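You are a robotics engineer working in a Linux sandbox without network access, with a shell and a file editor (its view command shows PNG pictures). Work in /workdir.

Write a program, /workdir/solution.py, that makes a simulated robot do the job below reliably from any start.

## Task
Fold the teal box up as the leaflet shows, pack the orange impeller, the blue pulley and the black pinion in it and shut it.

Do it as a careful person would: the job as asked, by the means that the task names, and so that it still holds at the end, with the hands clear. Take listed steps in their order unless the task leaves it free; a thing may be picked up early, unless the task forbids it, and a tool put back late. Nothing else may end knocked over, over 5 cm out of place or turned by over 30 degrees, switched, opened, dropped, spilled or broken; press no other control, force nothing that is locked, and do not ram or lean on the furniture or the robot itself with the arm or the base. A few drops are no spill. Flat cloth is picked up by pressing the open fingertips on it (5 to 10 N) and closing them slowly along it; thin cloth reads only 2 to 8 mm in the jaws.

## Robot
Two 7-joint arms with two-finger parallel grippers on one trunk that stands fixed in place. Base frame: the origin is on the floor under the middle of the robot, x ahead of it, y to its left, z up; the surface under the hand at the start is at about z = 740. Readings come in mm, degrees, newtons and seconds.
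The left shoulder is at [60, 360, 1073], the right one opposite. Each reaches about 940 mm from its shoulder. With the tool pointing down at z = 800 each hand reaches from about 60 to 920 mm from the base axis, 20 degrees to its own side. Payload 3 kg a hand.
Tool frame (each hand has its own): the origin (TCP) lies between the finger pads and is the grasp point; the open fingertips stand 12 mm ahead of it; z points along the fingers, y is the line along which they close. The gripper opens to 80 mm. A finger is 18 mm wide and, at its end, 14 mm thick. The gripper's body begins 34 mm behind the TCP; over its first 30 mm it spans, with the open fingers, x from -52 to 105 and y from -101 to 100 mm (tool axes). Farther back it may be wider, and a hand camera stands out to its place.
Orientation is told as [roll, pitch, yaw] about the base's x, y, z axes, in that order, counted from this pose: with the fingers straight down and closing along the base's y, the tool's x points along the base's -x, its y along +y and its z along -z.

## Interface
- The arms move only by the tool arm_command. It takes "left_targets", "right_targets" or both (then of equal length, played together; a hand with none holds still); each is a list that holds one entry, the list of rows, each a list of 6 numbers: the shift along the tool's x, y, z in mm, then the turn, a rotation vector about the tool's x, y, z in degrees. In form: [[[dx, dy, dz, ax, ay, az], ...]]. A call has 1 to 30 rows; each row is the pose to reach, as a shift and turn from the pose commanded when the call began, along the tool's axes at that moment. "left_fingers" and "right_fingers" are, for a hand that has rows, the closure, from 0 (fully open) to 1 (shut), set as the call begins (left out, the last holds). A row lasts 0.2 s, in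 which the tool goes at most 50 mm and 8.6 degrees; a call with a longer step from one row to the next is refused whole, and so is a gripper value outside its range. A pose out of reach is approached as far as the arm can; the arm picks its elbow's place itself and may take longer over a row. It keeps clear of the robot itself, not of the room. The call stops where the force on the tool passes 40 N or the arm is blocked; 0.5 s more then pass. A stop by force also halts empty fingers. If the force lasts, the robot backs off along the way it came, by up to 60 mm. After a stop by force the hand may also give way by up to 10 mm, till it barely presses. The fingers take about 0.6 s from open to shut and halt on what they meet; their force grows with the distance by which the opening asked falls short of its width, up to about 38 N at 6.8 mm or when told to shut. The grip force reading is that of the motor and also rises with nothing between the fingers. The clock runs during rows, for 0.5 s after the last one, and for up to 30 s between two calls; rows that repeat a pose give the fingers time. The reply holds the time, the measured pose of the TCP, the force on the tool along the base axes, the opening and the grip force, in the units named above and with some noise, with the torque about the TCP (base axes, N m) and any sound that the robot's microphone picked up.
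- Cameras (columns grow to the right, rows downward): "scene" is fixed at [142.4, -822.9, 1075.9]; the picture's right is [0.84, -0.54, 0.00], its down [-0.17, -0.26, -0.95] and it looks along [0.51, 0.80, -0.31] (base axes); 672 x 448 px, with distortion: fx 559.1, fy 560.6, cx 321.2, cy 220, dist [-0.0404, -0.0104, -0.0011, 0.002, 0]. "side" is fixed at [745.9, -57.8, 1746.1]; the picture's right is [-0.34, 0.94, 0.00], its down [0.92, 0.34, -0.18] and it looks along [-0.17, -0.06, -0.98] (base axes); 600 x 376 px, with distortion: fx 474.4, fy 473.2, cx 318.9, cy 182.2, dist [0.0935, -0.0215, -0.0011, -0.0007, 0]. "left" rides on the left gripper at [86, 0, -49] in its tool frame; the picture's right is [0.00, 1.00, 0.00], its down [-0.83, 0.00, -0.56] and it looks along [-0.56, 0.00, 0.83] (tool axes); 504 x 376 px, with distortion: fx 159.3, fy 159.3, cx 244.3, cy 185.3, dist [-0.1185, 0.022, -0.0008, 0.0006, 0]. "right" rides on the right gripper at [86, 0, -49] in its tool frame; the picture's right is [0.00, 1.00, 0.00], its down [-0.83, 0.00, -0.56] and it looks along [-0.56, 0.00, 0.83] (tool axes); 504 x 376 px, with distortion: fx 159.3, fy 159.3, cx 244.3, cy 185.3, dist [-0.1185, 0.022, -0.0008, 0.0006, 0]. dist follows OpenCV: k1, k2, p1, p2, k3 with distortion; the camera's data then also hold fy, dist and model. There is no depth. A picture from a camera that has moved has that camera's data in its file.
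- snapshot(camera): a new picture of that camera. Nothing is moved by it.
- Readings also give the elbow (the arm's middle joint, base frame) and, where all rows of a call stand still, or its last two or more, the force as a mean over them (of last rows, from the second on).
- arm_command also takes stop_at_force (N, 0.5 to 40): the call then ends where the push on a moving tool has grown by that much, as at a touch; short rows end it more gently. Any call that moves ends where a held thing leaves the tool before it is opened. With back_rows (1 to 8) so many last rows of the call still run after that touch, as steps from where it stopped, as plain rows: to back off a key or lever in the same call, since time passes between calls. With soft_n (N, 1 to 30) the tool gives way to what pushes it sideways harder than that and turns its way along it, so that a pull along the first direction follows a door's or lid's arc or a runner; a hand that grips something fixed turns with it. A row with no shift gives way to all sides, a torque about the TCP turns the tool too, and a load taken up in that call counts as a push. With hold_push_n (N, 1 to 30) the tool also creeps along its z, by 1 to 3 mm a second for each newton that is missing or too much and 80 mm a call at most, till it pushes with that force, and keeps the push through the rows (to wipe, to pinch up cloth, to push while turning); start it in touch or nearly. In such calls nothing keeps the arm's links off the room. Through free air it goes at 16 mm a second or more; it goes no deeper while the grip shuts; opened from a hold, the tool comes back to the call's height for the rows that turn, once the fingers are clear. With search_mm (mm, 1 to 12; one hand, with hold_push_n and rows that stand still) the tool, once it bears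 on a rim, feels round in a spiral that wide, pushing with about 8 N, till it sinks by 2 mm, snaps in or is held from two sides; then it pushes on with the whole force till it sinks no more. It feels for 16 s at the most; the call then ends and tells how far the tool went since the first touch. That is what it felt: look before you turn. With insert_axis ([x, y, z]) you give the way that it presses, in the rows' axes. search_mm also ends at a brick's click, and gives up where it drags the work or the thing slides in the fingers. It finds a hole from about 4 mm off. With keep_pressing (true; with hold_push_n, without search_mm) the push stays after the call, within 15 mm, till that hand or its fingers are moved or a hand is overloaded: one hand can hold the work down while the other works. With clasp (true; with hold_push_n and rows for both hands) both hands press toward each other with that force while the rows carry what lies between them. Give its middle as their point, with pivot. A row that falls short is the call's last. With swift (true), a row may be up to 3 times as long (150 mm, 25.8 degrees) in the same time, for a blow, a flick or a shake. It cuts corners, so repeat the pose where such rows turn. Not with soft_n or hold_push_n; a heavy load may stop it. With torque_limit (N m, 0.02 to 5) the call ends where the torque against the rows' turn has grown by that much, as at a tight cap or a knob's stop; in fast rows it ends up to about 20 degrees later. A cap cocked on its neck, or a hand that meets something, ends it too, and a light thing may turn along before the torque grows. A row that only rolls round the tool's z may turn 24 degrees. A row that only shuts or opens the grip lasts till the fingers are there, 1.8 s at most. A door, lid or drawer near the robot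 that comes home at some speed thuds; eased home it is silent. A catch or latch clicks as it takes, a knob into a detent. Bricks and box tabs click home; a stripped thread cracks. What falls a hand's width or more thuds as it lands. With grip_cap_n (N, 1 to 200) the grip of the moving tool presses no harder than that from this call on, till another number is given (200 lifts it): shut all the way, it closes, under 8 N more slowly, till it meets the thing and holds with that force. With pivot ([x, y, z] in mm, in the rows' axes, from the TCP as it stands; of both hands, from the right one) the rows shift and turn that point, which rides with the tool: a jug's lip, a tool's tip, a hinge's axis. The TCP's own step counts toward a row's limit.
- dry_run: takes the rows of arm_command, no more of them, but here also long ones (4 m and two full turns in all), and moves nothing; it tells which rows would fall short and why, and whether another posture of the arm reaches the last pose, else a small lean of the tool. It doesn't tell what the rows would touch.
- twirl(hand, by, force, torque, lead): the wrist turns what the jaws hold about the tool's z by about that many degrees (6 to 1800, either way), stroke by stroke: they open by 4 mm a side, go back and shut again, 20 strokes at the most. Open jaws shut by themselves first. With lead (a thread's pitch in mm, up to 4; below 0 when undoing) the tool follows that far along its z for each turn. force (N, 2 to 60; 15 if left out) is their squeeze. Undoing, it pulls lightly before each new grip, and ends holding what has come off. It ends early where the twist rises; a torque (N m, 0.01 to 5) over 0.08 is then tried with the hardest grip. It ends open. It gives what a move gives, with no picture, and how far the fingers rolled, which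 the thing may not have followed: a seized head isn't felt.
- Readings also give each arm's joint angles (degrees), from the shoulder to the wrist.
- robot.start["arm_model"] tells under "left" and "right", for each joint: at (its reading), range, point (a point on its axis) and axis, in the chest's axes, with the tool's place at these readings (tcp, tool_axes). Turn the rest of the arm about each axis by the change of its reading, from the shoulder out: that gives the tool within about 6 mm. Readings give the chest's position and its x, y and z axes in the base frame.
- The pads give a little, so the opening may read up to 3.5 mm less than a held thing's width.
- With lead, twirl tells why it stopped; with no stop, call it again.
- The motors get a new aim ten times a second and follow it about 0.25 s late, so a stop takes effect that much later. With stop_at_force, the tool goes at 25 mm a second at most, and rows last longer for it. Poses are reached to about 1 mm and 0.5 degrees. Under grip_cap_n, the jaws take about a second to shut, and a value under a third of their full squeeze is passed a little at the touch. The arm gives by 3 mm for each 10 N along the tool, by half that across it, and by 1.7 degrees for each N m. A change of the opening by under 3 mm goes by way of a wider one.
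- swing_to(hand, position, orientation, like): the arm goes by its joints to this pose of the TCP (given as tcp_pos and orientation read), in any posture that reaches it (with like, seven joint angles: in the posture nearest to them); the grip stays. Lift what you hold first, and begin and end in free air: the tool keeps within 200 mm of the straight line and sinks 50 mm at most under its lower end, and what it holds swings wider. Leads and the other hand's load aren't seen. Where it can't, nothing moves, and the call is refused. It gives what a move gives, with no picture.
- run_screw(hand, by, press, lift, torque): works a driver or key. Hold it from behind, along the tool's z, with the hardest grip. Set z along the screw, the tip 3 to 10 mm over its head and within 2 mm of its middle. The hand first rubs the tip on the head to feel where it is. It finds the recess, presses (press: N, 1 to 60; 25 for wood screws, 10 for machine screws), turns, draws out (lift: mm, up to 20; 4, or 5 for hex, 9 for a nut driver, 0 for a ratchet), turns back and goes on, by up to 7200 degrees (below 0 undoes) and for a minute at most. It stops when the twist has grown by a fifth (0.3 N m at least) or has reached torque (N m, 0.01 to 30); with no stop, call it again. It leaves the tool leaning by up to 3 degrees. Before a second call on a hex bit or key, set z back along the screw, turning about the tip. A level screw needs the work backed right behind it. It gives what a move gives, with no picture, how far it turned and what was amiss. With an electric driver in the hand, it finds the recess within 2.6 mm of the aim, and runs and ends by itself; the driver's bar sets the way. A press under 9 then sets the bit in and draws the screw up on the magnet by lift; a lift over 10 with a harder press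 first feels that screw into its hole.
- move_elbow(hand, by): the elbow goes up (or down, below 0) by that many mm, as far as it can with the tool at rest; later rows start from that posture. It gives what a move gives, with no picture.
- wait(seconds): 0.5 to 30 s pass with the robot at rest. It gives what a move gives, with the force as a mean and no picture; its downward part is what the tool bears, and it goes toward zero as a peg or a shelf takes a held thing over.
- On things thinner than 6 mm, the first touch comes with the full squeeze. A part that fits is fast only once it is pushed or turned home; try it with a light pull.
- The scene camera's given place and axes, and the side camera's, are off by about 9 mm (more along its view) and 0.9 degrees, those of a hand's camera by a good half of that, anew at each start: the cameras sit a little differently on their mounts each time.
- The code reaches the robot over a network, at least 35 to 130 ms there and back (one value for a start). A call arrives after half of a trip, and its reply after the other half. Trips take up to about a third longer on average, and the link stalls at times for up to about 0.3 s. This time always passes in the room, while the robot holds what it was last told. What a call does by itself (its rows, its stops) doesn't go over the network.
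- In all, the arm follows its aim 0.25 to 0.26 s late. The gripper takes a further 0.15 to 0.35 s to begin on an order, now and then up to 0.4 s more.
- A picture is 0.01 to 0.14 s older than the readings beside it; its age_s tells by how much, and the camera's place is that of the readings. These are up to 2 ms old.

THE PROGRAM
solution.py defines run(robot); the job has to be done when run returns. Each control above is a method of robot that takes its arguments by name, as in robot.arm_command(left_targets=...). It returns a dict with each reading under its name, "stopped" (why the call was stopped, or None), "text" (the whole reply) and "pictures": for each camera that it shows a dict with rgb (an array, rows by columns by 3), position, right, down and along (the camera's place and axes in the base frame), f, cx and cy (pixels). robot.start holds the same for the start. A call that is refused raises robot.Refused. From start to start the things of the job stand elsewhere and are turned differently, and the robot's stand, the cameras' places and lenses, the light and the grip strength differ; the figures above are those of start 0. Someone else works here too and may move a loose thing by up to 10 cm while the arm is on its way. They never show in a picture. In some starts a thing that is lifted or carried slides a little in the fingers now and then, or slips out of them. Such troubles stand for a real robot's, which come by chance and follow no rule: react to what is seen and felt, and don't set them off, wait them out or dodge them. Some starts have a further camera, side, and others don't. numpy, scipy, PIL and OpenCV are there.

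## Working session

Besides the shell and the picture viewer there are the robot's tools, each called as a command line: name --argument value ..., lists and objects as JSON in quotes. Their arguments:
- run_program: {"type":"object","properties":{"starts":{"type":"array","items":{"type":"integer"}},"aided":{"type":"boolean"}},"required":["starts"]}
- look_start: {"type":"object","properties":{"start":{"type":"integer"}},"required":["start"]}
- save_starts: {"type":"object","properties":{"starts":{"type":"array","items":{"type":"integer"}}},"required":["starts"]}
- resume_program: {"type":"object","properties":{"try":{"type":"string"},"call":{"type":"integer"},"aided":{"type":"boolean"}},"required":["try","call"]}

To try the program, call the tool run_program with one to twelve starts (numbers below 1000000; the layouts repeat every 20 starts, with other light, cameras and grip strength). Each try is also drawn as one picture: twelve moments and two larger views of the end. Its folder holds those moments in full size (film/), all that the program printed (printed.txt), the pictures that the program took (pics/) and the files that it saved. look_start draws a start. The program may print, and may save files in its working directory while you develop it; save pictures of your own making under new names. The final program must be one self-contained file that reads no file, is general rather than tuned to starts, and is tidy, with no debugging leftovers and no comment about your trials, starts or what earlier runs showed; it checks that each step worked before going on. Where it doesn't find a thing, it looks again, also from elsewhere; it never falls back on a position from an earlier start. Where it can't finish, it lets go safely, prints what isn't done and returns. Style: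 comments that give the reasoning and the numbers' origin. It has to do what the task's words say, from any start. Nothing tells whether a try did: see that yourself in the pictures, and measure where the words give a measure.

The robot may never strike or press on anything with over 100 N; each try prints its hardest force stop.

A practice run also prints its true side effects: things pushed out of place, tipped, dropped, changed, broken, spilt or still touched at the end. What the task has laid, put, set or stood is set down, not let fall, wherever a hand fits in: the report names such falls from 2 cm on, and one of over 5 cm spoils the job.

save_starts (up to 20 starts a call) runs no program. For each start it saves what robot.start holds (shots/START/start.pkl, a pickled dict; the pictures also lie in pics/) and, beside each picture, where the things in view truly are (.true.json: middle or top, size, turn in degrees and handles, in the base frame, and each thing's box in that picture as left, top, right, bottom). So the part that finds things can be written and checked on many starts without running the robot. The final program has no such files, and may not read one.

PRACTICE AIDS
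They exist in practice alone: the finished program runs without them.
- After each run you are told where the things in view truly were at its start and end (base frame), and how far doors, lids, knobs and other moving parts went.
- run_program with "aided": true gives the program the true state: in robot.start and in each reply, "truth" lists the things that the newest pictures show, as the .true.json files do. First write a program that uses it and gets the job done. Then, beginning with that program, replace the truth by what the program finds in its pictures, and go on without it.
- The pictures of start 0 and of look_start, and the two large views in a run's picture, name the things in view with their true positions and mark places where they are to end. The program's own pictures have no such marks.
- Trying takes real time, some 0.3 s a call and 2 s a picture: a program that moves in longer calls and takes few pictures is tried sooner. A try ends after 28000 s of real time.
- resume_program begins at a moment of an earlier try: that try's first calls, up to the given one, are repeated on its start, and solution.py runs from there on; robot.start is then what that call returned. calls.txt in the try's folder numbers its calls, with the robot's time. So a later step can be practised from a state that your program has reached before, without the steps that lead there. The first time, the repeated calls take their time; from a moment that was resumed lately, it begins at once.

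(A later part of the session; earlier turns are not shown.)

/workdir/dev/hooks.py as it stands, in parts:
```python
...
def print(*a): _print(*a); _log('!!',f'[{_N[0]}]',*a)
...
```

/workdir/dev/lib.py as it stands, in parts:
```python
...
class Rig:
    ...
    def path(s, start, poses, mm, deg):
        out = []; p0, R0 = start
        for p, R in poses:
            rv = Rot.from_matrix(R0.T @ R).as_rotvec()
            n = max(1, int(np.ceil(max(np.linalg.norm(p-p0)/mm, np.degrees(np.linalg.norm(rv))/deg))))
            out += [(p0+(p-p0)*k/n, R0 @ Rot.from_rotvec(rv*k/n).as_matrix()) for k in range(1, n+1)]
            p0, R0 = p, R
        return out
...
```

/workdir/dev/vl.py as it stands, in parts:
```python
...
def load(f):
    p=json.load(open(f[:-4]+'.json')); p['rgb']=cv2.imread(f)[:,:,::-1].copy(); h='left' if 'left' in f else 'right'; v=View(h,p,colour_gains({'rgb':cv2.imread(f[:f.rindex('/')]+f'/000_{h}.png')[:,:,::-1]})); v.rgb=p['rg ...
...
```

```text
truly, parts that move: teal box back wall turns from 90 (shut) to 0 (open) degrees: -0 at the start, -0.3 to 90.6 on the way, 90.5 at the end; teal box left back ear turns from 90 (shut) to 0 (open) degrees: 0 at the start, -23.2 to 172.1 on the way, 92.2 at the end; teal box lid turns from 90 (shut) to 0 (open) degrees: 0 at the start, -3.9 to 91.8 on the way, 91.8 at the end; teal box left side turns from 90 (shut) to 0 (open) degrees: -0 at the start, -0 to 145.2 on the way, 89.5 at the end; teal box left lid wing turns from 90 (shut) to 0 (open) degrees: 0 at the start, 0 to 92.6 on the way, 87.9 at the end; teal box right back ear turns from 90 (shut) to 0 (open) degrees: 0 at the start, -37.1 to 172.1 on the way, 92.5 at the end; teal box right front ear turns from 90 (shut) to 0 (open) degrees: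 -0 at the start, -37.2 to 151.6 on the way, 89.6 at the end; teal box right lid wing turns from 90 (shut) to 0 (open) degrees: 0 at the start, 0 to 172 on the way, 92.1 at the end
The box is packed and shut.

start 227: the program ran to its end; ended at 920 s after 572 calls; force stops 0; side effects: none; picture: runs/083_start227/film.png
truly, at the start (base frame, mm): teal box middle [562.0, -63.0, 742.0], turned 176.0 degrees; orange impeller middle [437.0, 135.0, 752.0], turned 78.0 degrees; teal box inside top [562.0, -64.0, 743.0], turned 176.0 degrees; blue pulley middle [511.0, 227.0, 753.0], turned 36.0 degrees; black pinion middle [713.0, 214.0, 753.0], turned 7.0 degrees; teal box back wall middle [555.0, -175.0, 742.0], turned to -0.1 degrees (shut 90.0, open 0.0); teal box right back ear middle [448.0, -168.0, 742.0], turned to -0.0 degrees (shut 90.0, open 0.0); teal box right side middle [455.0, -56.0, 742.0], turned to -0.0 degrees (shut 90.0, open 0.0); teal box lid middle [548.0, -282.0, 741.0], turned to 0.1 degrees (shut 90.0, open 0.0); teal box right lid wing middle [452.0, -279.0, 741.0], turned to 0.0 degrees (shut 90.0, open 0.0); teal box left back ear middle [662.0, -181.0, 742.0], turned to -0.0 degrees (shut 90.0, open 0.0); teal box left side middle [669.0, -70.0, 742.0], turned to -0.0 degrees (shut 90.0, open 0.0); teal box left lid wing middle [645.0, -291.0, 741.0], turned to 0.0 degrees (shut 90.0, open 0.0); teal box front wall middle [569.0, 49.0, 742.0], turned to 0.0 degrees (shut 90.0, open 0.0); teal box right front ear middle [463.0, 56.0, 742.0], turned to 0.0 degrees (shut 90.0, open 0.0); teal box inner wall middle [573.0, 107.0, 742.0], turned to 0.0 degrees (shut 90.0, open 0.0)
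truly, at the end (base frame, mm): teal box middle [520.0, -44.0, 741.0], turned -179.0 degrees; orange impeller middle [551.0, -62.0, 755.0], turned 79.0 degrees; teal box inside top [520.0, -46.0, 743.0], turned -179.0 degrees; blue pulley middle [517.0, -15.0, 756.0], turned -53.0 degrees; black pinion middle [488.0, -60.0, 756.0], turned 8.0 degrees; teal box wall top middle [519.0, 39.0, 793.0], turned to 79.0 degrees (shut 90.0, open 0.0); teal box front wall middle [519.0, 43.0, 767.0], turned to 89.6 degrees (shut 90.0, open 0.0); teal box lid flap middle [519.0, 32.0, 772.0], turned to 90.9 degrees (shut 90.0, open 0.0); teal box inner wall middle [519.0, 35.0, 769.0], turned to 100.0 degrees (shut 90.0, open 0.0); teal box left front ear middle [571.0, 40.0, 767.0], turned to 89.6 degrees (shut 90.0, open 0.0); teal box right front ear middle [466.0, 38.0, 767.0], turned to 89.6 degrees (shut 90.0, open 0.0); teal box back wall middle [521.0, -131.0, 767.0], turned to 90.5 degrees (shut 90.0, open 0.0); teal box lid middle [520.0, -49.0, 793.0], turned to 89.4 degrees (shut 90.0, open 0.0); teal box right back ear middle [468.0, -127.0, 767.0], turned to 92.6 degrees (shut 90.0, open 0.0); teal box left back ear middle [575.0, -126.0, 767.0], turned to 91.7 degrees (shut 90.0, open 0.0); teal box left lid wing middle [598.0, -44.0, 773.0], turned to 87.8 degrees (shut 90.0, open 0.0)
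truly, parts that move: teal box back wall turns from 90 (shut) to 0 (open) degrees: -0.1 at the start, -0.3 to 90.6 on the way, 90.5 at the end; teal box right back ear turns from 90 (shut) to 0 (open) degrees: -0 at the start, -35.6 to 172.1 on the way, 92.6 at the end; teal box right side turns from 90 (shut) to 0 (open) degrees: -0 at the start, -0 to 149.3 on the way, 89.2 at the end; teal box lid turns from 90 (shut) to 0 (open) degrees: 0.1 at the start, -2.9 to 89.4 on the way, 89.4 at the end; teal box right lid wing turns from 90 (shut) to 0 (open) degrees: 0 at the start, 0 to 171.6 on the way, 90.9 at the end; teal box left back ear turns from 90 (shut) to 0 (open) degrees: -0 at the start, -27.8 to 172.1 on the way, 91.7 at the end; teal box left side turns from 90 (shut) to 0 (open) degrees: -0 at the start, -0 to 146.9 on the way, 89.2 at the end; teal box left lid wing turns from 90 (shut) to 0 (open) degrees: 0 at the start, 0 to 90.3 on the way, 87.8 at the end
The box is packed and shut.

start 228: the program ran to its end; ended at 963 s after 572 calls; force stops 0; side effects: none; picture: runs/083_start228/film.png
truly, at the start (base frame, mm): teal box middle [505.0, -224.0, 742.0], turned -169.0 degrees; orange impeller middle [418.0, 24.0, 752.0], turned -133.0 degrees; teal box inside top [505.0, -225.0, 743.0], turned -169.0 degrees; blue pulley middle [581.0, 70.0, 753.0], turned -46.0 degrees; black pinion middle [684.0, -7.0, 753.0], turned 130.0 degrees; teal box back wall middle [527.0, -334.0, 742.0], turned to -0.1 degrees (shut 90.0, open 0.0); teal box right back ear middle [422.0, -354.0, 742.0], turned to -0.0 degrees (shut 90.0, open 0.0); teal box lid middle [548.0, -439.0, 741.0], turned to 0.1 degrees (shut 90.0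, open 0.0); teal box right lid wing middle [454.0, -461.0, 741.0], turned to 0.0 degrees (shut 90.0, open 0.0); teal box left back ear middle [632.0, -312.0, 742.0], turned to -0.0 degrees (shut 90.0, open 0.0); teal box right side middle [400.0, -245.0, 742.0], turned to -0.0 degrees (shut 90.0, open 0.0); teal box left lid wing middle [644.0, -423.0, 741.0], turned to 0.0 degrees (shut 90.0, open 0.0); teal box left side middle [610.0, -203.0, 742.0], turned to -0.0 degrees (shut 90.0, open 0.0); teal box inner wall middle [471.0, -57.0, 742.0], turned to 0.0 degrees (shut 90.0, open 0.0); teal box lid flap middle [568.0, -539.0, 741.0], turned to -0.0 degrees (shut 90.0, open 0.0); teal box left front ear middle [587.0, -92.0, 742.0], turned to 0.0 degrees (shut 90.0, open 0.0)
truly, at the end (base frame, mm): teal box middle [522.0, -43.0, 741.0], turned 179.0 degrees; orange impeller middle [554.0, -59.0, 755.0], turned -119.0 degrees; teal box inside top [522.0, -44.0, 743.0], turned 179.0 degrees; black pinion middle [488.0, -60.0, 756.0], turned 129.0 degrees; teal box wall top middle [523.0, 41.0, 793.0], turned to 82.0 degrees (shut 90.0, open 0.0); teal box front wall middle [523.0, 44.0, 767.0], turned to 89.5 degrees (shut 90.0, open 0.0); teal box inner wall middle [523.0, 37.0, 768.0], turned to 97.2 degrees (shut 90.0, open 0.0); teal box right front ear middle [471.0, 42.0, 767.0], turned to 89.6 degrees (shut 90.0, open 0.0); teal box lid flap middle [523.0, 34.0, 765.0], turned to 88.6 degrees (shut 90.0, open 0.0); teal box left front ear middle [576.0, 40.0, 767.0], turned to 89.6 degrees (shut 90.0, open 0.0); teal box back wall middle [521.0, -129.0, 767.0], turned to 90.6 degrees (shut 90.0, open 0.0); teal box lid middle [522.0, -47.0, 789.0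], turned to 91.8 degrees (shut 90.0, open 0.0); teal box left back ear middle [574.0, -125.0, 767.0], turned to 94.0 degrees (shut 90.0, open 0.0); teal box right back ear middle [468.0, -124.0, 767.0], turned to 92.6 degrees (shut 90.0, open 0.0); teal box right lid wing middle [446.0, -43.0, 769.0], turned to 92.1 degrees (shut 90.0, open 0.0); teal box right side middle [440.0, -41.0, 767.0], turned to 89.6 degrees (shut 90.0, open 0.0)
truly, parts that move: teal box back wall turns from 90 (shut) to 0 (open) degrees: -0.1 at the start, -0.3 to 90.6 on the way, 90.6 at the end; teal box right back ear turns from 90 (shut) to 0 (open) degrees: -0 at the start, -36.5 to 172.1 on the way, 92.6 at the end; teal box lid turns from 90 (shut) to 0 (open) degrees: 0.1 at the start, -2 to 91.8 on the way, 91.8 at the end; teal box right lid wing turns from 90 (shut) to 0 (open) degrees: 0 at the start, -0.1 to 172 on the way, 92.1 at the end; teal box left back ear turns from 90 (shut) to 0 (open) degrees: -0 at the start, -23 to 172 on the way, 94 at the end; teal box right side turns from 90 (shut) to 0 (open) degrees: -0 at the start, -0 to 149.6 on the way, 89.6 at the end; teal box left lid wing turns from 90 (shut) to 0 (open) degrees: 0 at the start, 0 to 92.6 on the way, 87.9 at the end; teal box left side turns from 90 (shut) to 0 (open) degrees: -0 at the start, -0 to 145.2 on the way, 89.6 at the end
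The box is packed and shut.

start 229: the program ran to its end; ended at 939 s after 544 calls; force stops 0; side effects: none; picture: runs/083_start229/film.png
truly, at the start (base frame, mm): teal box middle [648.0, -223.0, 742.0], turned -176.0 degrees; orange impeller middle [558.0, 130.0, 752.0], turned -9.0 degrees; teal box inside top [648.0, -225.0, 743.0], turned -176.0 degrees; blue pulley middle [799.0, 151.0, 753.0], turned 85.0 degrees; black pinion middle [624.0, 35.0, 753.0], turned -134.0 degrees; teal box right side middle [541.0, -230.0, 742.0], turned to -0.0 degrees (shut 90.0, open 0.0); teal box right front ear middle [533.0, -118.0, 742.0], turned to 0.0 degrees (shut 90.0, open 0.0); teal box right back ear middle [548.0, -342.0, 742.0], turned to -0.0 degrees (shut 90.0, open 0.0); teal box front wall middle [640.0, -111.0, 742.0], turned to 0.0 degrees (shut 90.0, open 0.0); teal box back wall middle [655.0, -335.0, 742.0], turned to -0.1 degrees (shut 90.0, open 0.0); teal box wall top middle [638.0, -82.0, 742.0], turned to 0.0 degrees (shut 90.0, open 0.0); teal box inner wall middle [636.0, -54.0, 742.0], turned to 0.0 degrees (shut 90.0, open 0.0); teal box left side middle [755.0, -216.0, 742.0], turned to -0.0 degrees (shut 90.0, open 0.0); teal box left front ear middle [747.0, -104.0, 742.0], turned to 0.0 degrees (shut 90.0, open 0.0); teal box left back ear middle [762.0, -328.0, 742.0], turned to -0.0 degrees (shut 90.0, open 0.0); teal box right lid wing middle [566.0, -452.0, 741.0], turned to 0.0 degrees (shut 90.0, open 0.0)
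truly, at the end (base frame, mm): teal box middle [519.0, -49.0, 741.0], turned -180.0 degrees; orange impeller middle [552.0, -64.0, 755.0], turned -9.0 degrees; teal box inside top [519.0, -50.0, 743.0], turned -180.0 degrees; blue pulley middle [517.0, -16.0, 756.0], turned -5.0 degrees; black pinion middle [486.0, -63.0, 756.0], turned -134.0 degrees; teal box wall top middle [518.0, 35.0, 793.0], turned to 79.4 degrees (shut 90.0, open 0.0); teal box front wall middle [518.0, 38.0, 767.0], turned to 89.5 degrees (shut 90.0, open 0.0); teal box inner wall middle [518.0, 31.0, 769.0], turned to 99.6 degrees (shut 90.0, open 0.0); teal box lid flap middle [518.0, 28.0, 765.0], turned to 88.6 degrees (shut 90.0, open 0.0); teal box left front ear middle [570.0, 35.0, 767.0], turned to 89.6 degrees (shut 90.0, open 0.0); teal box right front ear middle [465.0, 34.0, 767.0], turned to 89.6 degrees (shut 90.0, open 0.0); teal box back wall middle [519.0, -135.0, 767.0], turned to 90.5 degrees (shut 90.0, open 0.0); teal box lid middle [519.0, -53.0, 789.0], turned to 91.8 degrees (shut 90.0, open 0.0); teal box right back ear middle [466.0, -131.0, 767.0], turned to 92.1 degrees (shut 90.0, open 0.0); teal box left back ear middle [572.0, -130.0, 767.0], turned to 92.2 degrees (shut 90.0, open 0.0); teal box left lid wing middle [596.0, -50.0, 769.0], turned to 87.9 degrees (shut 90.0, open 0.0)
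truly, parts that move: teal box right side turns from 90 (shut) to 0 (open) degrees: -0 at the start, -0 to 150.5 on the way, 89.5 at the end; teal box right front ear turns from 90 (shut) to 0 (open) degrees: 0 at the start, -39.9 to 150.8 on the way, 89.6 at the end; teal box right back ear turns from 90 (shut) to 0 (open) degrees: -0 at the start, -39.8 to 172 on the way, 92.1 at the end; teal box front wall turns from 90 (shut) to 0 (open) degrees: 0 at the start, -0.1 to 90.6 on the way, 89.5 at the end; teal box back wall turns from 90 (shut) to 0 (open) degrees: -0.1 at the start, -0.6 to 90.6 on the way, 90.5 at the end; teal box wall top turns from 90 (shut) to 0 (open) degrees: 0 at the start, 0 to 95.9 on the way, 79.4 at the end; teal box inner wall turns from 90 (shut) to 0 (open) degrees: 0 at the start, 0 to 106.7 on the way, 99.6 at the end; teal box left side turns from 90 (shut) to 0 (open) degrees: -0 at the start, -0 to 146.8 on the way, 89.5 at the end
The box is packed and shut.

start 230: the program ran to its end; ended at 926 s after 560 calls; force stops 0; side effects: none; picture: runs/083_start230/film.png
truly, at the start (base frame, mm): teal box middle [590.0, -52.0, 741.0], turned -172.0 degrees; orange impeller middle [569.0, 101.0, 755.0], turned -179.0 degrees; teal box inside top [590.0, -54.0, 743.0], turned -172.0 degrees; blue pulley middle [584.0, 201.0, 753.0], turned 113.0 degrees; black pinion middle [769.0, 100.0, 753.0], turned -104.0 degrees; box leaflet middle [837.0, -190.0, 873.0], turned -88.0 degrees; teal box lid middle [619.0, -269.0, 741.0], turned to 0.0 degrees (shut 90.0, open 0.0); teal box back wall middle [605.0, -163.0, 741.0], turned to -0.0 degrees (shut 90.0, open 0.0); teal box left lid wing middle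 [715.0, -260.0, 741.0], turned to 0.0 degrees (shut 90.0, open 0.0); teal box left back ear middle [711.0, -149.0, 741.0], turned to 0.0 degrees (shut 90.0, open 0.0); teal box right lid wing middle [523.0, -285.0, 741.0], turned to 0.0 degrees (shut 90.0, open 0.0); teal box right back ear middle [499.0, -177.0, 741.0], turned to 0.0 degrees (shut 90.0, open 0.0); teal box lid flap middle [632.0, -371.0, 741.0], turned to 0.0 degrees (shut 90.0, open 0.0); teal box left side middle [696.0, -38.0, 741.0], turned to 0.0 degrees (shut 90.0, open 0.0); teal box right side middle [484.0, -66.0, 741.0], turned to 0.0 degrees (shut 90.0, open 0.0); teal box inner wall middle [568.0, 116.0, 741.0], turned to 0.0 degrees (shut 90.0, open 0.0)
truly, at the end (base frame, mm): teal box middle [521.0, -46.0, 741.0], turned -179.0 degrees; orange impeller middle [555.0, -58.0, 755.0], turned -178.0 degrees; teal box inside top [521.0, -48.0, 743.0], turned -179.0 degrees; blue pulley middle [522.0, -11.0, 756.0], turned 24.0 degrees; black pinion middle [489.0, -60.0, 756.0], turned -104.0 degrees; teal box wall top middle [521.0, 38.0, 793.0], turned to 80.9 degrees (shut 90.0, open 0.0); teal box front wall middle [521.0, 41.0, 767.0], turned to 89.5 degrees (shut 90.0, open 0.0); teal box inner wall middle [521.0, 34.0, 768.0], turned to 98.2 degrees (shut 90.0, open 0.0); teal box lid flap middle [521.0, 30.0, 765.0], turned to 88.6 degrees (shut 90.0, open 0.0); teal box left front ear middle [573.0, 38.0, 767.0], turned to 89.6 degrees (shut 90.0, open 0.0); teal box right front ear middle [468.0, 37.0, 767.0], turned to 89.6 degrees (shut 90.0, open 0.0); teal box back wall middle [522.0, -132.0, 767.0], turned to 90.5 degrees (shut 90.0, open 0.0); teal box lid middle [521.0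, -50.0, 789.0], turned to 91.7 degrees (shut 90.0, open 0.0); teal box right back ear middle [469.0, -128.0, 767.0], turned to 92.5 degrees (shut 90.0, open 0.0); teal box left back ear middle [575.0, -128.0, 767.0], turned to 92.1 degrees (shut 90.0, open 0.0); teal box right lid wing middle [445.0, -49.0, 769.0], turned to 92.1 degrees (shut 90.0, open 0.0)
truly, parts that move: teal box lid turns from 90 (shut) to 0 (open) degrees: 0 at the start, -3.9 to 91.7 on the way, 91.7 at the end; teal box back wall turns from 90 (shut) to 0 (open) degrees: -0 at the start, -0.1 to 90.6 on the way, 90.5 at the end; teal box left lid wing turns from 90 (shut) to 0 (open) degrees: 0 at the start, 0 to 89.2 on the way, 87.9 at the end; teal box left back ear turns from 90 (shut) to 0 (open) degrees: 0 at the start, -23.9 to 172 on the way, 92.1 at the end; teal box right lid wing turns from 90 (shut) to 0 (open) degrees: 0 at the start, 0 to 172 on the way, 92.1 at the end; teal box right back ear turns from 90 (shut) to 0 (open) degrees: 0 at the start, -45.2 to 172 on the way, 92.5 at the end; teal box lid flap turns from 90 (shut) to 0 (open) degrees: 0 at the start, 0 to 152.3 on the way, 88.6 at the end; teal box left side turns from 90 (shut) to 0 (open) degrees: 0 at the start, 0 to 145.5 on the way, 89.5 at the end
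The box is packed and shut.

start 231: the program ran to its end; ended at 917 s after 558 calls; force stops 0; side effects: none; picture: runs/083_start231/film.png
truly, at the start (base frame, mm): teal box middle [594.0, -193.0, 742.0], turned -169.0 degrees; orange impeller middle [613.0, 176.0, 752.0], turned -46.0 degrees; teal box inside top [595.0, -194.0, 743.0], turned -169.0 degrees; blue pulley middle [684.0, 91.0, 753.0], turned 144.0 degrees; black pinion middle [520.0, 135.0, 753.0], turned 175.0 degrees; teal box right back ear middle [511.0, -323.0, 742.0], turned to -0.0 degrees (shut 90.0, open 0.0); teal box right side middle [489.0, -213.0, 742.0], turned to -0.0 degrees (shut 90.0, open 0.0); teal box back wall middle [616.0, -303.0, 742.0], turned to -0.1 degrees (shut 90.0, open 0.0); teal box right lid wing middle [542.0, -430.0, 741.0], turned to 0.0 degrees (shut 90.0, open 0.0); teal box inner wall middle [561.0, -26.0, 742.0], turned to 0.0 degrees (shut 90.0, open 0.0); teal box lid middle [636.0, -408.0, 741.0], turned to 0.1 degrees (shut 90.0, open 0.0); teal box right front ear middle [467.0, -103.0, 742.0], turned to 0.0 degrees (shut 90.0, open 0.0); teal box left back ear middle [721.0, -282.0, 742.0], turned to -0.0 degrees (shut 90.0, open 0.0); teal box front wall middle [573.0, -83.0, 742.0], turned to 0.0 degrees (shut 90.0, open 0.0); teal box left side middle [699.0, -172.0, 742.0], turned to -0.0 degrees (shut 90.0, open 0.0); teal box wall top middle [567.0, -54.0, 742.0], turned to 0.0 degrees (shut 90.0, open 0.0)
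truly, at the end (base frame, mm): teal box middle [519.0, -48.0, 741.0], turned -179.0 degrees; orange impeller middle [551.0, -61.0, 755.0], turned -45.0 degrees; teal box inside top [519.0, -49.0, 743.0], turned -179.0 degrees; blue pulley middle [519.0, -12.0, 756.0], turned 25.0 degrees; black pinion middle [488.0, -62.0, 756.0], turned -154.0 degrees; teal box wall top middle [518.0, 36.0, 793.0], turned to 81.7 degrees (shut 90.0, open 0.0); teal box front wall middle [518.0, 39.0, 767.0], turned to 89.5 degrees (shut 90.0, open 0.0); teal box inner wall middle [518.0, 32.0, 768.0], turned to 97.4 degrees (shut 90.0, open 0.0); teal box lid flap middle [518.0, 29.0, 765.0], turned to 88.6 degrees (shut 90.0, open 0.0); teal box left front ear middle [570.0, 37.0, 767.0], turned to 89.6 degrees (shut 90.0, open 0.0); teal box right front ear middle [466.0, 35.0, 766.0], turned to 89.6 degrees (shut 90.0, open 0.0); teal box back wall middle [521.0, -134.0, 767.0], turned to 90.6 degrees (shut 90.0, open 0.0); teal box lid middle [519.0, -52.0, 789.0], turned to 91.8 degrees (shut 90.0, open 0.0); teal box right back ear middle [468.0, -130.0, 766.0], turned to 92.7 degrees (shut 90.0, open 0.0); teal box left back ear middle [574.0, -128.0, 767.0], turned to 94.1 degrees (shut 90.0, open 0.0); teal box right lid wing middle [443.0, -51.0, 769.0], turned to 92.6 degrees (shut 90.0, open 0.0)
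truly, parts that move: teal box right back ear turns from 90 (shut) to 0 (open) degrees: -0 at the start, -39.2 to 172 on the way, 92.7 at the end; teal box right side turns from 90 (shut) to 0 (open) degrees: -0 at the start, -0 to 150.3 on the way, 91.1 at the end; teal box back wall turns from 90 (shut) to 0 (open) degrees: -0.1 at the start, -0.5 to 90.6 on the way, 90.6 at the end; teal box right lid wing turns from 90 (shut) to 0 (open) degrees: 0 at the start, 0 to 172 on the way, 92.6 at the end; teal box inner wall turns from 90 (shut) to 0 (open) degrees: 0 at the start, 0 to 109.9 on the way, 97.4 at the end; teal box lid turns from 90 (shut) to 0 (open) degrees: 0.1 at the start, -3.9 to 91.8 on the way, 91.8 at the end; teal box right front ear turns from 90 (shut) to 0 (open) degrees: 0 at the start, -39.2 to 151.3 on the way, 89.6 at the end; teal box left back ear turns from 90 (shut) to 0 (open) degrees: -0 at the start, -23.7 to 172 on the way, 94.1 at the end
The box is packed and shut.

start 232: the program ran to its end; ended at 927 s after 564 calls; force stops 0; side effects: none; picture: runs/083_start232/film.png
truly, at the start (base frame, mm): teal box middle [490.0, -113.0, 742.0], turned -153.0 degrees; orange impeller middle [437.0, 178.0, 752.0], turned 144.0 degrees; teal box inside top [491.0, -114.0, 743.0], turned -153.0 degrees; blue pulley middle [646.0, 99.0, 753.0], turned 5.0 degrees; black pinion middle [557.0, 146.0, 753.0], turned 136.0 degrees; teal box back wall middle [541.0, -213.0, 742.0], turned to -0.1 degrees (shut 90.0, open 0.0); teal box right side middle [395.0, -161.0, 742.0], turned to -0.0 degrees (shut 90.0, open 0.0); teal box right back ear middle [445.0, -261.0, 742.0], turned to -0.0 degrees (shut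 90.0, open 0.0); teal box left side middle [586.0, -65.0, 742.0], turned to -0.0 degrees (shut 90.0, open 0.0); teal box left back ear middle [636.0, -165.0, 742.0], turned to -0.0 degrees (shut 90.0, open 0.0); teal box front wall middle [440.0, -13.0, 742.0], turned to 0.0 degrees (shut 90.0, open 0.0); teal box lid middle [589.0, -309.0, 741.0], turned to 0.1 degrees (shut 90.0, open 0.0); teal box wall top middle [427.0, 13.0, 742.0], turned to 0.0 degrees (shut 90.0, open 0.0); teal box right front ear middle [344.0, -60.0, 742.0], turned to 0.0 degrees (shut 90.0, open 0.0); teal box left front ear middle [536.0, 36.0, 742.0], turned to 0.0 degrees (shut 90.0, open 0.0); teal box right lid wing middle [503.0, -355.0, 741.0], turned to 0.0 degrees (shut 90.0, open 0.0)
truly, at the end (base frame, mm): teal box middle [520.0, -45.0, 741.0], turned -179.0 degrees; orange impeller middle [555.0, -61.0, 755.0], turned 144.0 degrees; teal box inside top [520.0, -47.0, 743.0], turned -179.0 degrees; blue pulley middle [521.0, -9.0, 756.0], turned -69.0 degrees; black pinion middle [487.0, -60.0, 756.0], turned 137.0 degrees; teal box wall top middle [519.0, 39.0, 793.0], turned to 79.6 degrees (shut 90.0, open 0.0); teal box front wall middle [519.0, 42.0, 767.0], turned to 89.5 degrees (shut 90.0, open 0.0); teal box inner wall middle [519.0, 35.0, 769.0], turned to 99.5 degrees (shut 90.0, open 0.0); teal box lid flap middle [519.0, 31.0, 765.0], turned to 88.5 degrees (shut 90.0, open 0.0); teal box left front ear middle [571.0, 39.0, 767.0], turned to 89.6 degrees (shut 90.0, open 0.0); teal box right front ear middle [466.0, 38.0, 767.0], turned to 89.6 degrees (shut 90.0, open 0.0); teal box back wall middle [521.0, -131.0, 767.0], turned to 90.5 degrees (shut 90.0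, open 0.0); teal box lid middle [520.0, -49.0, 789.0], turned to 91.8 degrees (shut 90.0, open 0.0); teal box left back ear middle [574.0, -126.0, 767.0], turned to 92.3 degrees (shut 90.0, open 0.0); teal box left lid wing middle [598.0, -46.0, 769.0], turned to 87.9 degrees (shut 90.0, open 0.0); teal box right lid wing middle [444.0, -48.0, 769.0], turned to 91.9 degrees (shut 90.0, open 0.0)
truly, parts that move: teal box back wall turns from 90 (shut) to 0 (open) degrees: -0.1 at the start, -0.3 to 90.6 on the way, 90.5 at the end; teal box right side turns from 90 (shut) to 0 (open) degrees: -0 at the start, -0 to 149.4 on the way, 89.5 at the end; teal box right back ear turns from 90 (shut) to 0 (open) degrees: -0 at the start, -35.9 to 172 on the way, 91.3 at the end; teal box left side turns from 90 (shut) to 0 (open) degrees: -0 at the start, -0 to 145.7 on the way, 89.5 at the end; teal box left back ear turns from 90 (shut) to 0 (open) degrees: -0 at the start, -24.4 to 172 on the way, 92.3 at the end; teal box front wall turns from 90 (shut) to 0 (open) degrees: 0 at the start, -0.1 to 90.6 on the way, 89.5 at the end; teal box lid turns from 90 (shut) to 0 (open) degrees: 0.1 at the start, -2 to 91.8 on the way, 91.8 at the end; teal box wall top turns from 90 (shut) to 0 (open) degrees: 0 at the start, 0 to 93.8 on the way, 79.6 at the end
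The box is packed and shut.

start 233: the program ran to its end; ended at 904 s after 551 calls; force stops 0; side effects: none; picture: runs/083_start233/film.png
truly, at the start (base frame, mm): teal box middle [513.0, -187.0, 741.0], turned 158.0 degrees; orange impeller middle [743.0, 111.0, 752.0], turned 117.0 degrees; teal box inside top [512.0, -188.0, 743.0], turned 158.0 degrees; blue pulley middle [637.0, 161.0, 753.0], turned -136.0 degrees; black pinion middle [570.0, 73.0, 753.0], turned 179.0 degrees; teal box back wall middle [471.0, -291.0, 741.0], turned to -0.0 degrees (shut 90.0, open 0.0); teal box left back ear middle [571.0, -330.0, 741.0], turned to 0.0 degrees (shut 90.0, open 0.0); teal box left side middle [612.0, -226.0, 741.0], turned to -0.0 degrees (shut 90.0, open 0.0); teal box lid middle [432.0, -391.0, 741.0], turned to 0.0 degrees (shut 90.0, open 0.0); teal box right back ear middle [372.0, -251.0, 741.0], turned to 0.0 degrees (shut 90.0, open 0.0); teal box left lid wing middle [521.0, -429.0, 741.0], turned to 0.0 degrees (shut 90.0, open 0.0); teal box right side middle [413.0, -147.0, 741.0], turned to -0.0 degrees (shut 90.0, open 0.0); teal box right lid wing middle [341.0, -358.0, 741.0], turned to 0.0 degrees (shut 90.0, open 0.0); teal box front wall middle [554.0, -82.0, 741.0], turned to -0.0 degrees (shut 90.0, open 0.0); teal box left front ear middle [654.0, -122.0, 741.0], turned to -0.0 degrees (shut 90.0, open 0.0); teal box wall top middle [565.0, -56.0, 741.0], turned to -0.0 degrees (shut 90.0, open 0.0)
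truly, at the end (base frame, mm): teal box middle [518.0, -46.0, 741.0], turned -180.0 degrees; orange impeller middle [552.0, -61.0, 755.0], turned 117.0 degrees; teal box inside top [518.0, -47.0, 743.0], turned -180.0 degrees; blue pulley middle [520.0, -8.0, 756.0], turned 134.0 degrees; black pinion middle [486.0, -62.0, 756.0], turned 179.0 degrees; teal box wall top middle [517.0, 38.0, 793.0], turned to 78.3 degrees (shut 90.0, open 0.0); teal box front wall middle [517.0, 41.0, 767.0], turned to 89.6 degrees (shut 90.0, open 0.0); teal box inner wall middle [517.0, 34.0, 769.0], turned to 100.7 degrees (shut 90.0, open 0.0); teal box lid flap middle [517.0, 31.0, 765.0], turned to 88.6 degrees (shut 90.0, open 0.0); teal box right front ear middle [465.0, 38.0, 767.0], turned to 89.6 degrees (shut 90.0, open 0.0); teal box left front ear middle [570.0, 38.0, 767.0], turned to 89.6 degrees (shut 90.0, open 0.0); teal box back wall middle [518.0, -132.0, 767.0], turned to 90.6 degrees (shut 90.0, open 0.0); teal box lid middle [518.0, -50.0, 789.0], turned to 91.8 degrees (shut 90.0, open 0.0); teal box left back ear middle [571.0, -127.0, 767.0], turned to 92.3 degrees (shut 90.0, open 0.0); teal box left lid wing middle [595.0, -47.0, 769.0], turned to 87.9 degrees (shut 90.0, open 0.0); teal box right side middle [436.0, -46.0, 767.0], turned to 89.6 degrees (shut 90.0, open 0.0)
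truly, parts that move: teal box back wall turns from 90 (shut) to 0 (open) degrees: -0 at the start, -0.3 to 90.6 on the way, 90.6 at the end; teal box left back ear turns from 90 (shut) to 0 (open) degrees: 0 at the start, -24.9 to 172.1 on the way, 92.3 at the end; teal box left side turns from 90 (shut) to 0 (open) degrees: -0 at the start, -0 to 145.9 on the way, 89.5 at the end; teal box lid turns from 90 (shut) to 0 (open) degrees: 0 at the start, -3.9 to 91.8 on the way, 91.8 at the end; teal box right back ear turns from 90 (shut) to 0 (open) degrees: 0 at the start, -38.8 to 172 on the way, 92.9 at the end; teal box left lid wing turns from 90 (shut) to 0 (open) degrees: 0 at the start, 0 to 90.4 on the way, 87.9 at the end; teal box right side turns from 90 (shut) to 0 (open) degrees: -0 at the start, -0 to 150.2 on the way, 89.6 at the end; teal box right lid wing turns from 90 (shut) to 0 (open) degrees: 0 at the start, -0.1 to 172 on the way, 92.7 at the end
The box is packed and shut.

start 234: the program ran to its end; ended at 887 s after 529 calls; force stops 0; side effects: none; picture: runs/083_start234/film.png
truly, at the start (base frame, mm): teal box middle [628.0, -177.0, 742.0], turned 165.0 degrees; orange impeller middle [483.0, 95.0, 752.0], turned -8.0 degrees; teal box inside top [627.0, -179.0, 743.0], turned 165.0 degrees; blue pulley middle [779.0, 44.0, 753.0], turned -33.0 degrees; black pinion middle [683.0, 104.0, 753.0], turned 117.0 degrees; teal box right back ear middle [495.0, -257.0, 742.0], turned to -0.0 degrees (shut 90.0, open 0.0); teal box right lid wing middle [475.0, -366.0, 741.0], turned to 0.0 degrees (shut 90.0, open 0.0); teal box back wall middle [598.0, -285.0, 742.0], turned to -0.1 degrees (shut 90.0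, open 0.0); teal box right side middle [524.0, -149.0, 742.0], turned to -0.0 degrees (shut 90.0, open 0.0); teal box right front ear middle [554.0, -40.0, 742.0], turned to 0.0 degrees (shut 90.0, open 0.0); teal box lid middle [570.0, -389.0, 741.0], turned to 0.1 degrees (shut 90.0, open 0.0); teal box inner wall middle [672.0, -13.0, 742.0], turned to 0.0 degrees (shut 90.0, open 0.0); teal box wall top middle [665.0, -41.0, 742.0], turned to 0.0 degrees (shut 90.0, open 0.0); teal box front wall middle [657.0, -69.0, 742.0], turned to 0.0 degrees (shut 90.0, open 0.0); teal box left back ear middle [701.0, -313.0, 742.0], turned to -0.0 degrees (shut 90.0, open 0.0); teal box lid flap middle [543.0, -487.0, 741.0], turned to -0.0 degrees (shut 90.0, open 0.0)
truly, at the end (base frame, mm): teal box middle [527.0, -45.0, 741.0], turned 180.0 degrees; orange impeller middle [560.0, -60.0, 755.0], turned -8.0 degrees; teal box inside top [527.0, -47.0, 743.0], turned 180.0 degrees; blue pulley middle [528.0, -12.0, 756.0], turned -123.0 degrees; black pinion middle [496.0, -60.0, 756.0], turned 131.0 degrees; teal box wall top middle [527.0, 38.0, 793.0], turned to 80.6 degrees (shut 90.0, open 0.0); teal box front wall middle [527.0, 41.0, 767.0], turned to 89.5 degrees (shut 90.0, open 0.0); teal box inner wall middle [527.0, 34.0, 768.0], turned to 98.5 degrees (shut 90.0, open 0.0); teal box lid flap middle [527.0, 31.0, 767.0], turned to 89.2 degrees (shut 90.0, open 0.0); teal box right front ear middle [475.0, 38.0, 767.0], turned to 89.6 degrees (shut 90.0, open 0.0); teal box left front ear middle [580.0, 38.0, 767.0], turned to 89.6 degrees (shut 90.0, open 0.0); teal box back wall middle [527.0, -132.0, 767.0], turned to 90.6 degrees (shut 90.0, open 0.0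); teal box lid middle [527.0, -50.0, 790.0], turned to 91.1 degrees (shut 90.0, open 0.0); teal box left back ear middle [580.0, -127.0, 767.0], turned to 92.8 degrees (shut 90.0, open 0.0); teal box right lid wing middle [451.0, -47.0, 770.0], turned to 92.3 degrees (shut 90.0, open 0.0); teal box right side middle [445.0, -45.0, 767.0], turned to 89.5 degrees (shut 90.0, open 0.0)
truly, parts that move: teal box right back ear turns from 90 (shut) to 0 (open) degrees: -0 at the start, -35 to 172.1 on the way, 94.7 at the end; teal box right lid wing turns from 90 (shut) to 0 (open) degrees: 0 at the start, 0 to 172 on the way, 92.3 at the end; teal box back wall turns from 90 (shut) to 0 (open) degrees: -0.1 at the start, -0.3 to 90.6 on the way, 90.6 at the end; teal box right side turns from 90 (shut) to 0 (open) degrees: -0 at the start, -0 to 149.1 on the way, 89.5 at the end; teal box right front ear turns from 90 (shut) to 0 (open) degrees: 0 at the start, -35.1 to 148 on the way, 89.6 at the end; teal box lid turns from 90 (shut) to 0 (open) degrees: 0.1 at the start, -4.5 to 91.1 on the way, 91.1 at the end; teal box inner wall turns from 90 (shut) to 0 (open) degrees: 0 at the start, 0 to 108.9 on the way, 98.5 at the end; teal box wall top turns from 90 (shut) to 0 (open) degrees: 0 at the start, 0 to 92.7 on the way, 80.6 at the end
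The box is packed and shut.

start 235: the program ran to its end; ended at 999 s after 580 calls; force stops 0; side effects: none; picture: runs/083_start235/film.png
truly, at the start (base frame, mm): teal box middle [534.0, -124.0, 742.0], turned 174.0 degrees; orange impeller middle [431.0, 88.0, 752.0], turned -19.0 degrees; teal box inside top [534.0, -126.0, 743.0], turned 174.0 degrees; blue pulley middle [701.0, 48.0, 753.0], turned 83.0 degrees; black pinion middle [683.0, -52.0, 755.0], turned 173.0 degrees; teal box lid middle [512.0, -342.0, 742.0], turned to 0.0 degrees (shut 90.0, open 0.0); teal box back wall middle [523.0, -236.0, 742.0], turned to -0.0 degrees (shut 90.0, open 0.0); teal box right lid wing middle [415.0, -336.0, 741.0], turned to 0.0 degrees (shut 90.0, open 0.0); teal box right back ear middle [416.0, -225.0, 742.0], turned to 0.0 degrees (shut 90.0, open 0.0); teal box left lid wing middle [608.0, -356.0, 742.0], turned to -0.0 degrees (shut 90.0, open 0.0); teal box lid flap middle [501.0, -444.0, 741.0], turned to 0.0 degrees (shut 90.0, open 0.0); teal box left back ear middle [629.0, -246.0, 742.0], turned to 0.0 degrees (shut 90.0, open 0.0); teal box right side middle [427.0, -113.0, 742.0], turned to 0.0 degrees (shut 90.0, open 0.0); teal box inner wall middle [551.0, 44.0, 742.0], turned to -0.0 degrees (shut 90.0, open 0.0); teal box left side middle [641.0, -135.0, 741.0], turned to -0.0 degrees (shut 90.0, open 0.0); teal box wall top middle [548.0, 16.0, 742.0], turned to -0.0 degrees (shut 90.0, open 0.0)
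truly, at the end (base frame, mm): teal box middle [520.0, -45.0, 741.0], turned -179.0 degrees; orange impeller middle [553.0, -60.0, 755.0], turned 72.0 degrees; teal box inside top [520.0, -47.0, 743.0], turned -179.0 degrees; blue pulley middle [523.0, -8.0, 756.0], turned -7.0 degrees; black pinion middle [489.0, -62.0, 756.0], turned 174.0 degrees; teal box wall top middle [519.0, 38.0, 793.0], turned to 79.4 degrees (shut 90.0, open 0.0); teal box front wall middle [519.0, 42.0, 767.0], turned to 89.5 degrees (shut 90.0, open 0.0); teal box inner wall middle [519.0, 34.0, 769.0], turned to 99.6 degrees (shut 90.0, open 0.0); teal box lid flap middle [519.0, 31.0, 765.0], turned to 88.5 degrees (shut 90.0, open 0.0); teal box left front ear middle [571.0, 39.0, 767.0], turned to 89.6 degrees (shut 90.0, open 0.0); teal box right front ear middle [466.0, 38.0, 767.0], turned to 89.6 degrees (shut 90.0, open 0.0); teal box back wall middle [520.0, -132.0, 767.0], turned to 90.5 degrees (shut 90.0, open 0.0); teal box lid middle [520.0, -50.0, 789.0], turned to 91.8 degrees (shut 90.0, open 0.0); teal box left back ear middle [574.0, -128.0, 767.0], turned to 90.8 degrees (shut 90.0, open 0.0); teal box right back ear middle [467.0, -128.0, 767.0], turned to 92.0 degrees (shut 90.0, open 0.0); teal box right lid wing middle [444.0, -48.0, 769.0], turned to 92.6 degrees (shut 90.0, open 0.0)
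truly, parts that move: teal box lid turns from 90 (shut) to 0 (open) degrees: 0 at the start, -3.9 to 91.8 on the way, 91.8 at the end; teal box back wall turns from 90 (shut) to 0 (open) degrees: -0 at the start, -0.1 to 90.5 on the way, 90.5 at the end; teal box right lid wing turns from 90 (shut) to 0 (open) degrees: 0 at the start, 0 to 172 on the way, 92.6 at the end; teal box right back ear turns from 90 (shut) to 0 (open) degrees: 0 at the start, -37.8 to 172 on the way, 92 at the end; teal box left lid wing turns from 90 (shut) to 0 (open) degrees: -0 at the start, -0 to 88 on the way, 87.9 at the end; teal box lid flap turns from 90 (shut) to 0 (open) degrees: 0 at the start, 0 to 151 on the way, 88.5 at the end; teal box left back ear turns from 90 (shut) to 0 (open) degrees: 0 at the start, -22.9 to 172 on the way, 90.8 at the end; teal box right side turns from 90 (shut) to 0 (open) degrees: 0 at the start, 0 to 149.9 on the way, 89.5 at the end
The box is packed and shut.
```

```bash
cd /workdir && cmp solution.py runs/083_start224/solution.py && echo same && python3 - <<'E'
import glob, cv2, json, numpy as np, os
def snaps(s):
    calls=[l.split() for l in open(f'runs/083_start{s}/calls.txt')]
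    n=[int(c[0]) for c in calls if c[3]=='snapshot']
    f=sorted([p for p in glob.glob(f'runs/083_start{s}/pics/*.png') if not os.path.basename(p).startswith('000')],key=lambda p:int(os.path.basename(p).split('_')[0]))
    return dict(zip(n,f)), calls
def singles(d): return [k for k in d if 'left' in d[k] and k+1 not in d]
tiles=[]
for s in range(224,236):
    d,_=snaps(s); k=singles(d)[-1]
    a=cv2.imread(d[k])[0:240,124:364]
    b=cv2.resize(cv2.imread(sorted(glob.glob(f'runs/083_start{s}/film/*.png'))[-1]),(360,240),interpolation=cv2.INTER_AREA)
    t=np.hstack([a,b]); cv2.putText(t,str(s),(5,20),0,0.7,(0,255,255),2); tiles.append(t)
cv2.imwrite('dev/ends_083.png',np.vstack([np.hstack(tiles[i:i+3]) for i in range(0,12,3)]))
for s in (224,225):
    d,calls=snaps(s); print(s)
    for k in singles(d):
        j=json.load(open(d[k][:-3]+'json')); t=[float(c[1]) for c in calls[k-1:k+13]]
        print(' ',k,os.path.basename(d[k]),j['position'],' '.join(f"{c[3][0]}{b-a:.1f}" for a,b,c in zip(t,t[1:],calls[k:k+13])))
E
```

```text
same
224
  14 016_left.png [498.4, 113.1, 888.9] a1.6 a0.8 a3.7 a3.4 a1.1 a2.7 a1.9 a2.3 a6.2 a1.2 a0.9 a3.0 a3.7
  28 035_left.png [422.6, 92.7, 892.6] a1.5 a0.9 a3.6 a3.3 a1.0 a1.9 a1.9 a2.2 a6.3 a1.2 a3.1 a3.7 s0.1
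  41 053_left.png [558.2, 33.3, 887.3] a1.5 a0.9 a3.6 a5.7 a2.2 a1.3 a2.0 a0.8 a3.1 s0.1 s0.2 a1.5 s0.2
  57 073_left.png [464.4, 40.5, 888.0] a1.5 a0.9 a3.6 a3.5 a1.1 a4.6 a1.7 a2.2 a6.3 a1.3 a0.8 a3.1 s4.7
  112 139_left.png [680.1, 120.0, 887.8] a2.2 a0.8 a3.7 a3.4 a1.1 a1.1 a1.9 a2.1 a6.2 a1.3 a0.9 a3.1 s4.3
  498 551_left.png [520.9, -53.9, 919.3] a3.3 s0.2 a2.5 a0.9 a3.7 a3.4 a1.1 a5.0 a1.8 a2.2 a6.3 a1.2 a1.3
  500 553_left.png [686.1, 132.8, 889.9] a2.5 a0.9 a3.7 a3.4 a1.1 a5.0 a1.8 a2.2 a6.3 a1.2 a1.3 s0.1 a1.0
  512 565_left.png [518.4, -53.2, 919.7] a1.0 a3.2 s0.2 s0.2 a3.5 s0.2 a2.7 s0.2 a1.5 a0.9 a3.6 a3.3 a1.0
  518 572_left.png [519.5, -52.9, 918.4] a2.7 s0.2 a1.5 a0.9 a3.6 a3.3 a1.0 a5.0 a3.5 a2.1 a6.2 a1.3 a1.7
  520 574_left.png [616.4, 146.7, 888.1] a1.5 a0.9 a3.6 a3.3 a1.0 a5.0 a3.5 a2.1 a6.2 a1.3 a1.7 s0.1 a1.0
  532 586_left.png [520.0, -52.0, 918.5] a1.0 a3.2 s0.2 s0.1 a3.7 s0.2 a3.0 s0.2 a1.5 a0.9 a3.7 a3.4 a1.1
  538 592_left.png [519.8, -53.1, 919.7] a3.0 s0.2 a1.5 a0.9 a3.7 a3.4 a1.1 a4.3 a5.3 a2.2 a6.2 a1.3 a3.2
  540 594_left.png [371.6, 135.8, 892.9] a1.5 a0.9 a3.7 a3.4 a1.1 a4.3 a5.3 a2.2 a6.2 a1.3 a3.2 s0.2 a1.0
  552 607_left.png [519.8, -53.5, 919.6] a1.0 a3.0 s0.1 s0.2 s3.5 s3.4 a2.1 a1.1 s0.2 s0.2 a1.3 a1.3 a1.5
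225
  14 016_left.png [517.7, 100.0, 892.2] a1.5 a1.1 a3.7 a3.1 a1.1 a2.2 a2.0 a2.1 a6.3 a1.2 a3.1 a3.9 s0.2
  27 034_left.png [651.3, 81.3, 891.9] a1.5 a0.9 a3.6 a3.1 a1.1 a1.8 a1.9 a2.3 a6.2 a1.3 a0.9 a3.1 s4.1
  457 507_left.png [521.1, -54.4, 920.0] a3.3 s0.2 a1.7 a0.9 a3.6 a4.1 a2.3 a1.2 a3.0 a1.2 a3.1 s0.1 s0.2
  459 509_left.png [741.3, 93.2, 887.4] a1.7 a0.9 a3.6 a4.1 a2.3 a1.2 a3.0 a1.2 a3.1 s0.1 s0.2 a3.5 s0.2
  472 523_left.png [522.2, -54.0, 919.6] a3.5 s0.3 a2.9 s0.2 a2.7 s0.1 a4.0 a0.9 a3.6 a3.1 a1.1 a4.3 a1.6
  474 525_left.png [745.8, 89.0, 887.7] a2.9 s0.2 a2.7 s0.1 a4.0 a0.9 a3.6 a3.1 a1.1 a4.3 a1.6 a2.2 a6.3
  476 527_left.png [514.8, 87.4, 1039.2] a2.7 s0.1 a4.0 a0.9 a3.6 a3.1 a1.1 a4.3 a1.6 a2.2 a6.3 a1.3 a1.3
  478 529_left.png [690.7, 32.0, 891.8] a4.0 a0.9 a3.6 a3.1 a1.1 a4.3 a1.6 a2.2 a6.3 a1.3 a1.3 s0.1 a0.9
  490 542_left.png [521.7, -53.6, 920.1] a0.9 a3.3 s0.2 s0.1 a3.7 s0.2 a2.8 s0.1 a1.6 a0.8 a3.7 a3.1 a1.1
  496 548_left.png [519.9, -54.0, 918.9] a2.8 s0.1 a1.6 a0.8 a3.7 a3.1 a1.1 a5.5 a3.0 a2.3 a6.2 a1.3 a1.6
  498 550_left.png [685.9, 139.6, 888.9] a1.6 a0.8 a3.7 a3.1 a1.1 a5.5 a3.0 a2.3 a6.2 a1.3 a1.6 s0.2 a1.1
  510 563_left.png [520.8, -53.5, 920.7] a1.1 a3.2 s0.1 s0.1 a3.7 s0.1 a2.8 s0.1 a1.6 a0.9 a3.7 a3.2 a1.1
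  516 569_left.png [520.7, -54.8, 917.8] a2.8 s0.1 a1.6 a0.9 a3.7 a3.2 a1.1 a3.9 a5.3 a2.1 a6.3 a1.2 a3.3
  518 571_left.png [608.6, 146.5, 891.1] a1.6 a0.9 a3.7 a3.2 a1.1 a3.9 a5.3 a2.1 a6.3 a1.2 a3.3 s0.1 a1.0
  530 584_left.png [518.8, -53.8, 919.8] a1.0 a3.1 s0.2 s0.1 s3.6 s3.5 a2.2 a1.0 s0.1 s0.4 a1.3 a1.3 a1.7
```

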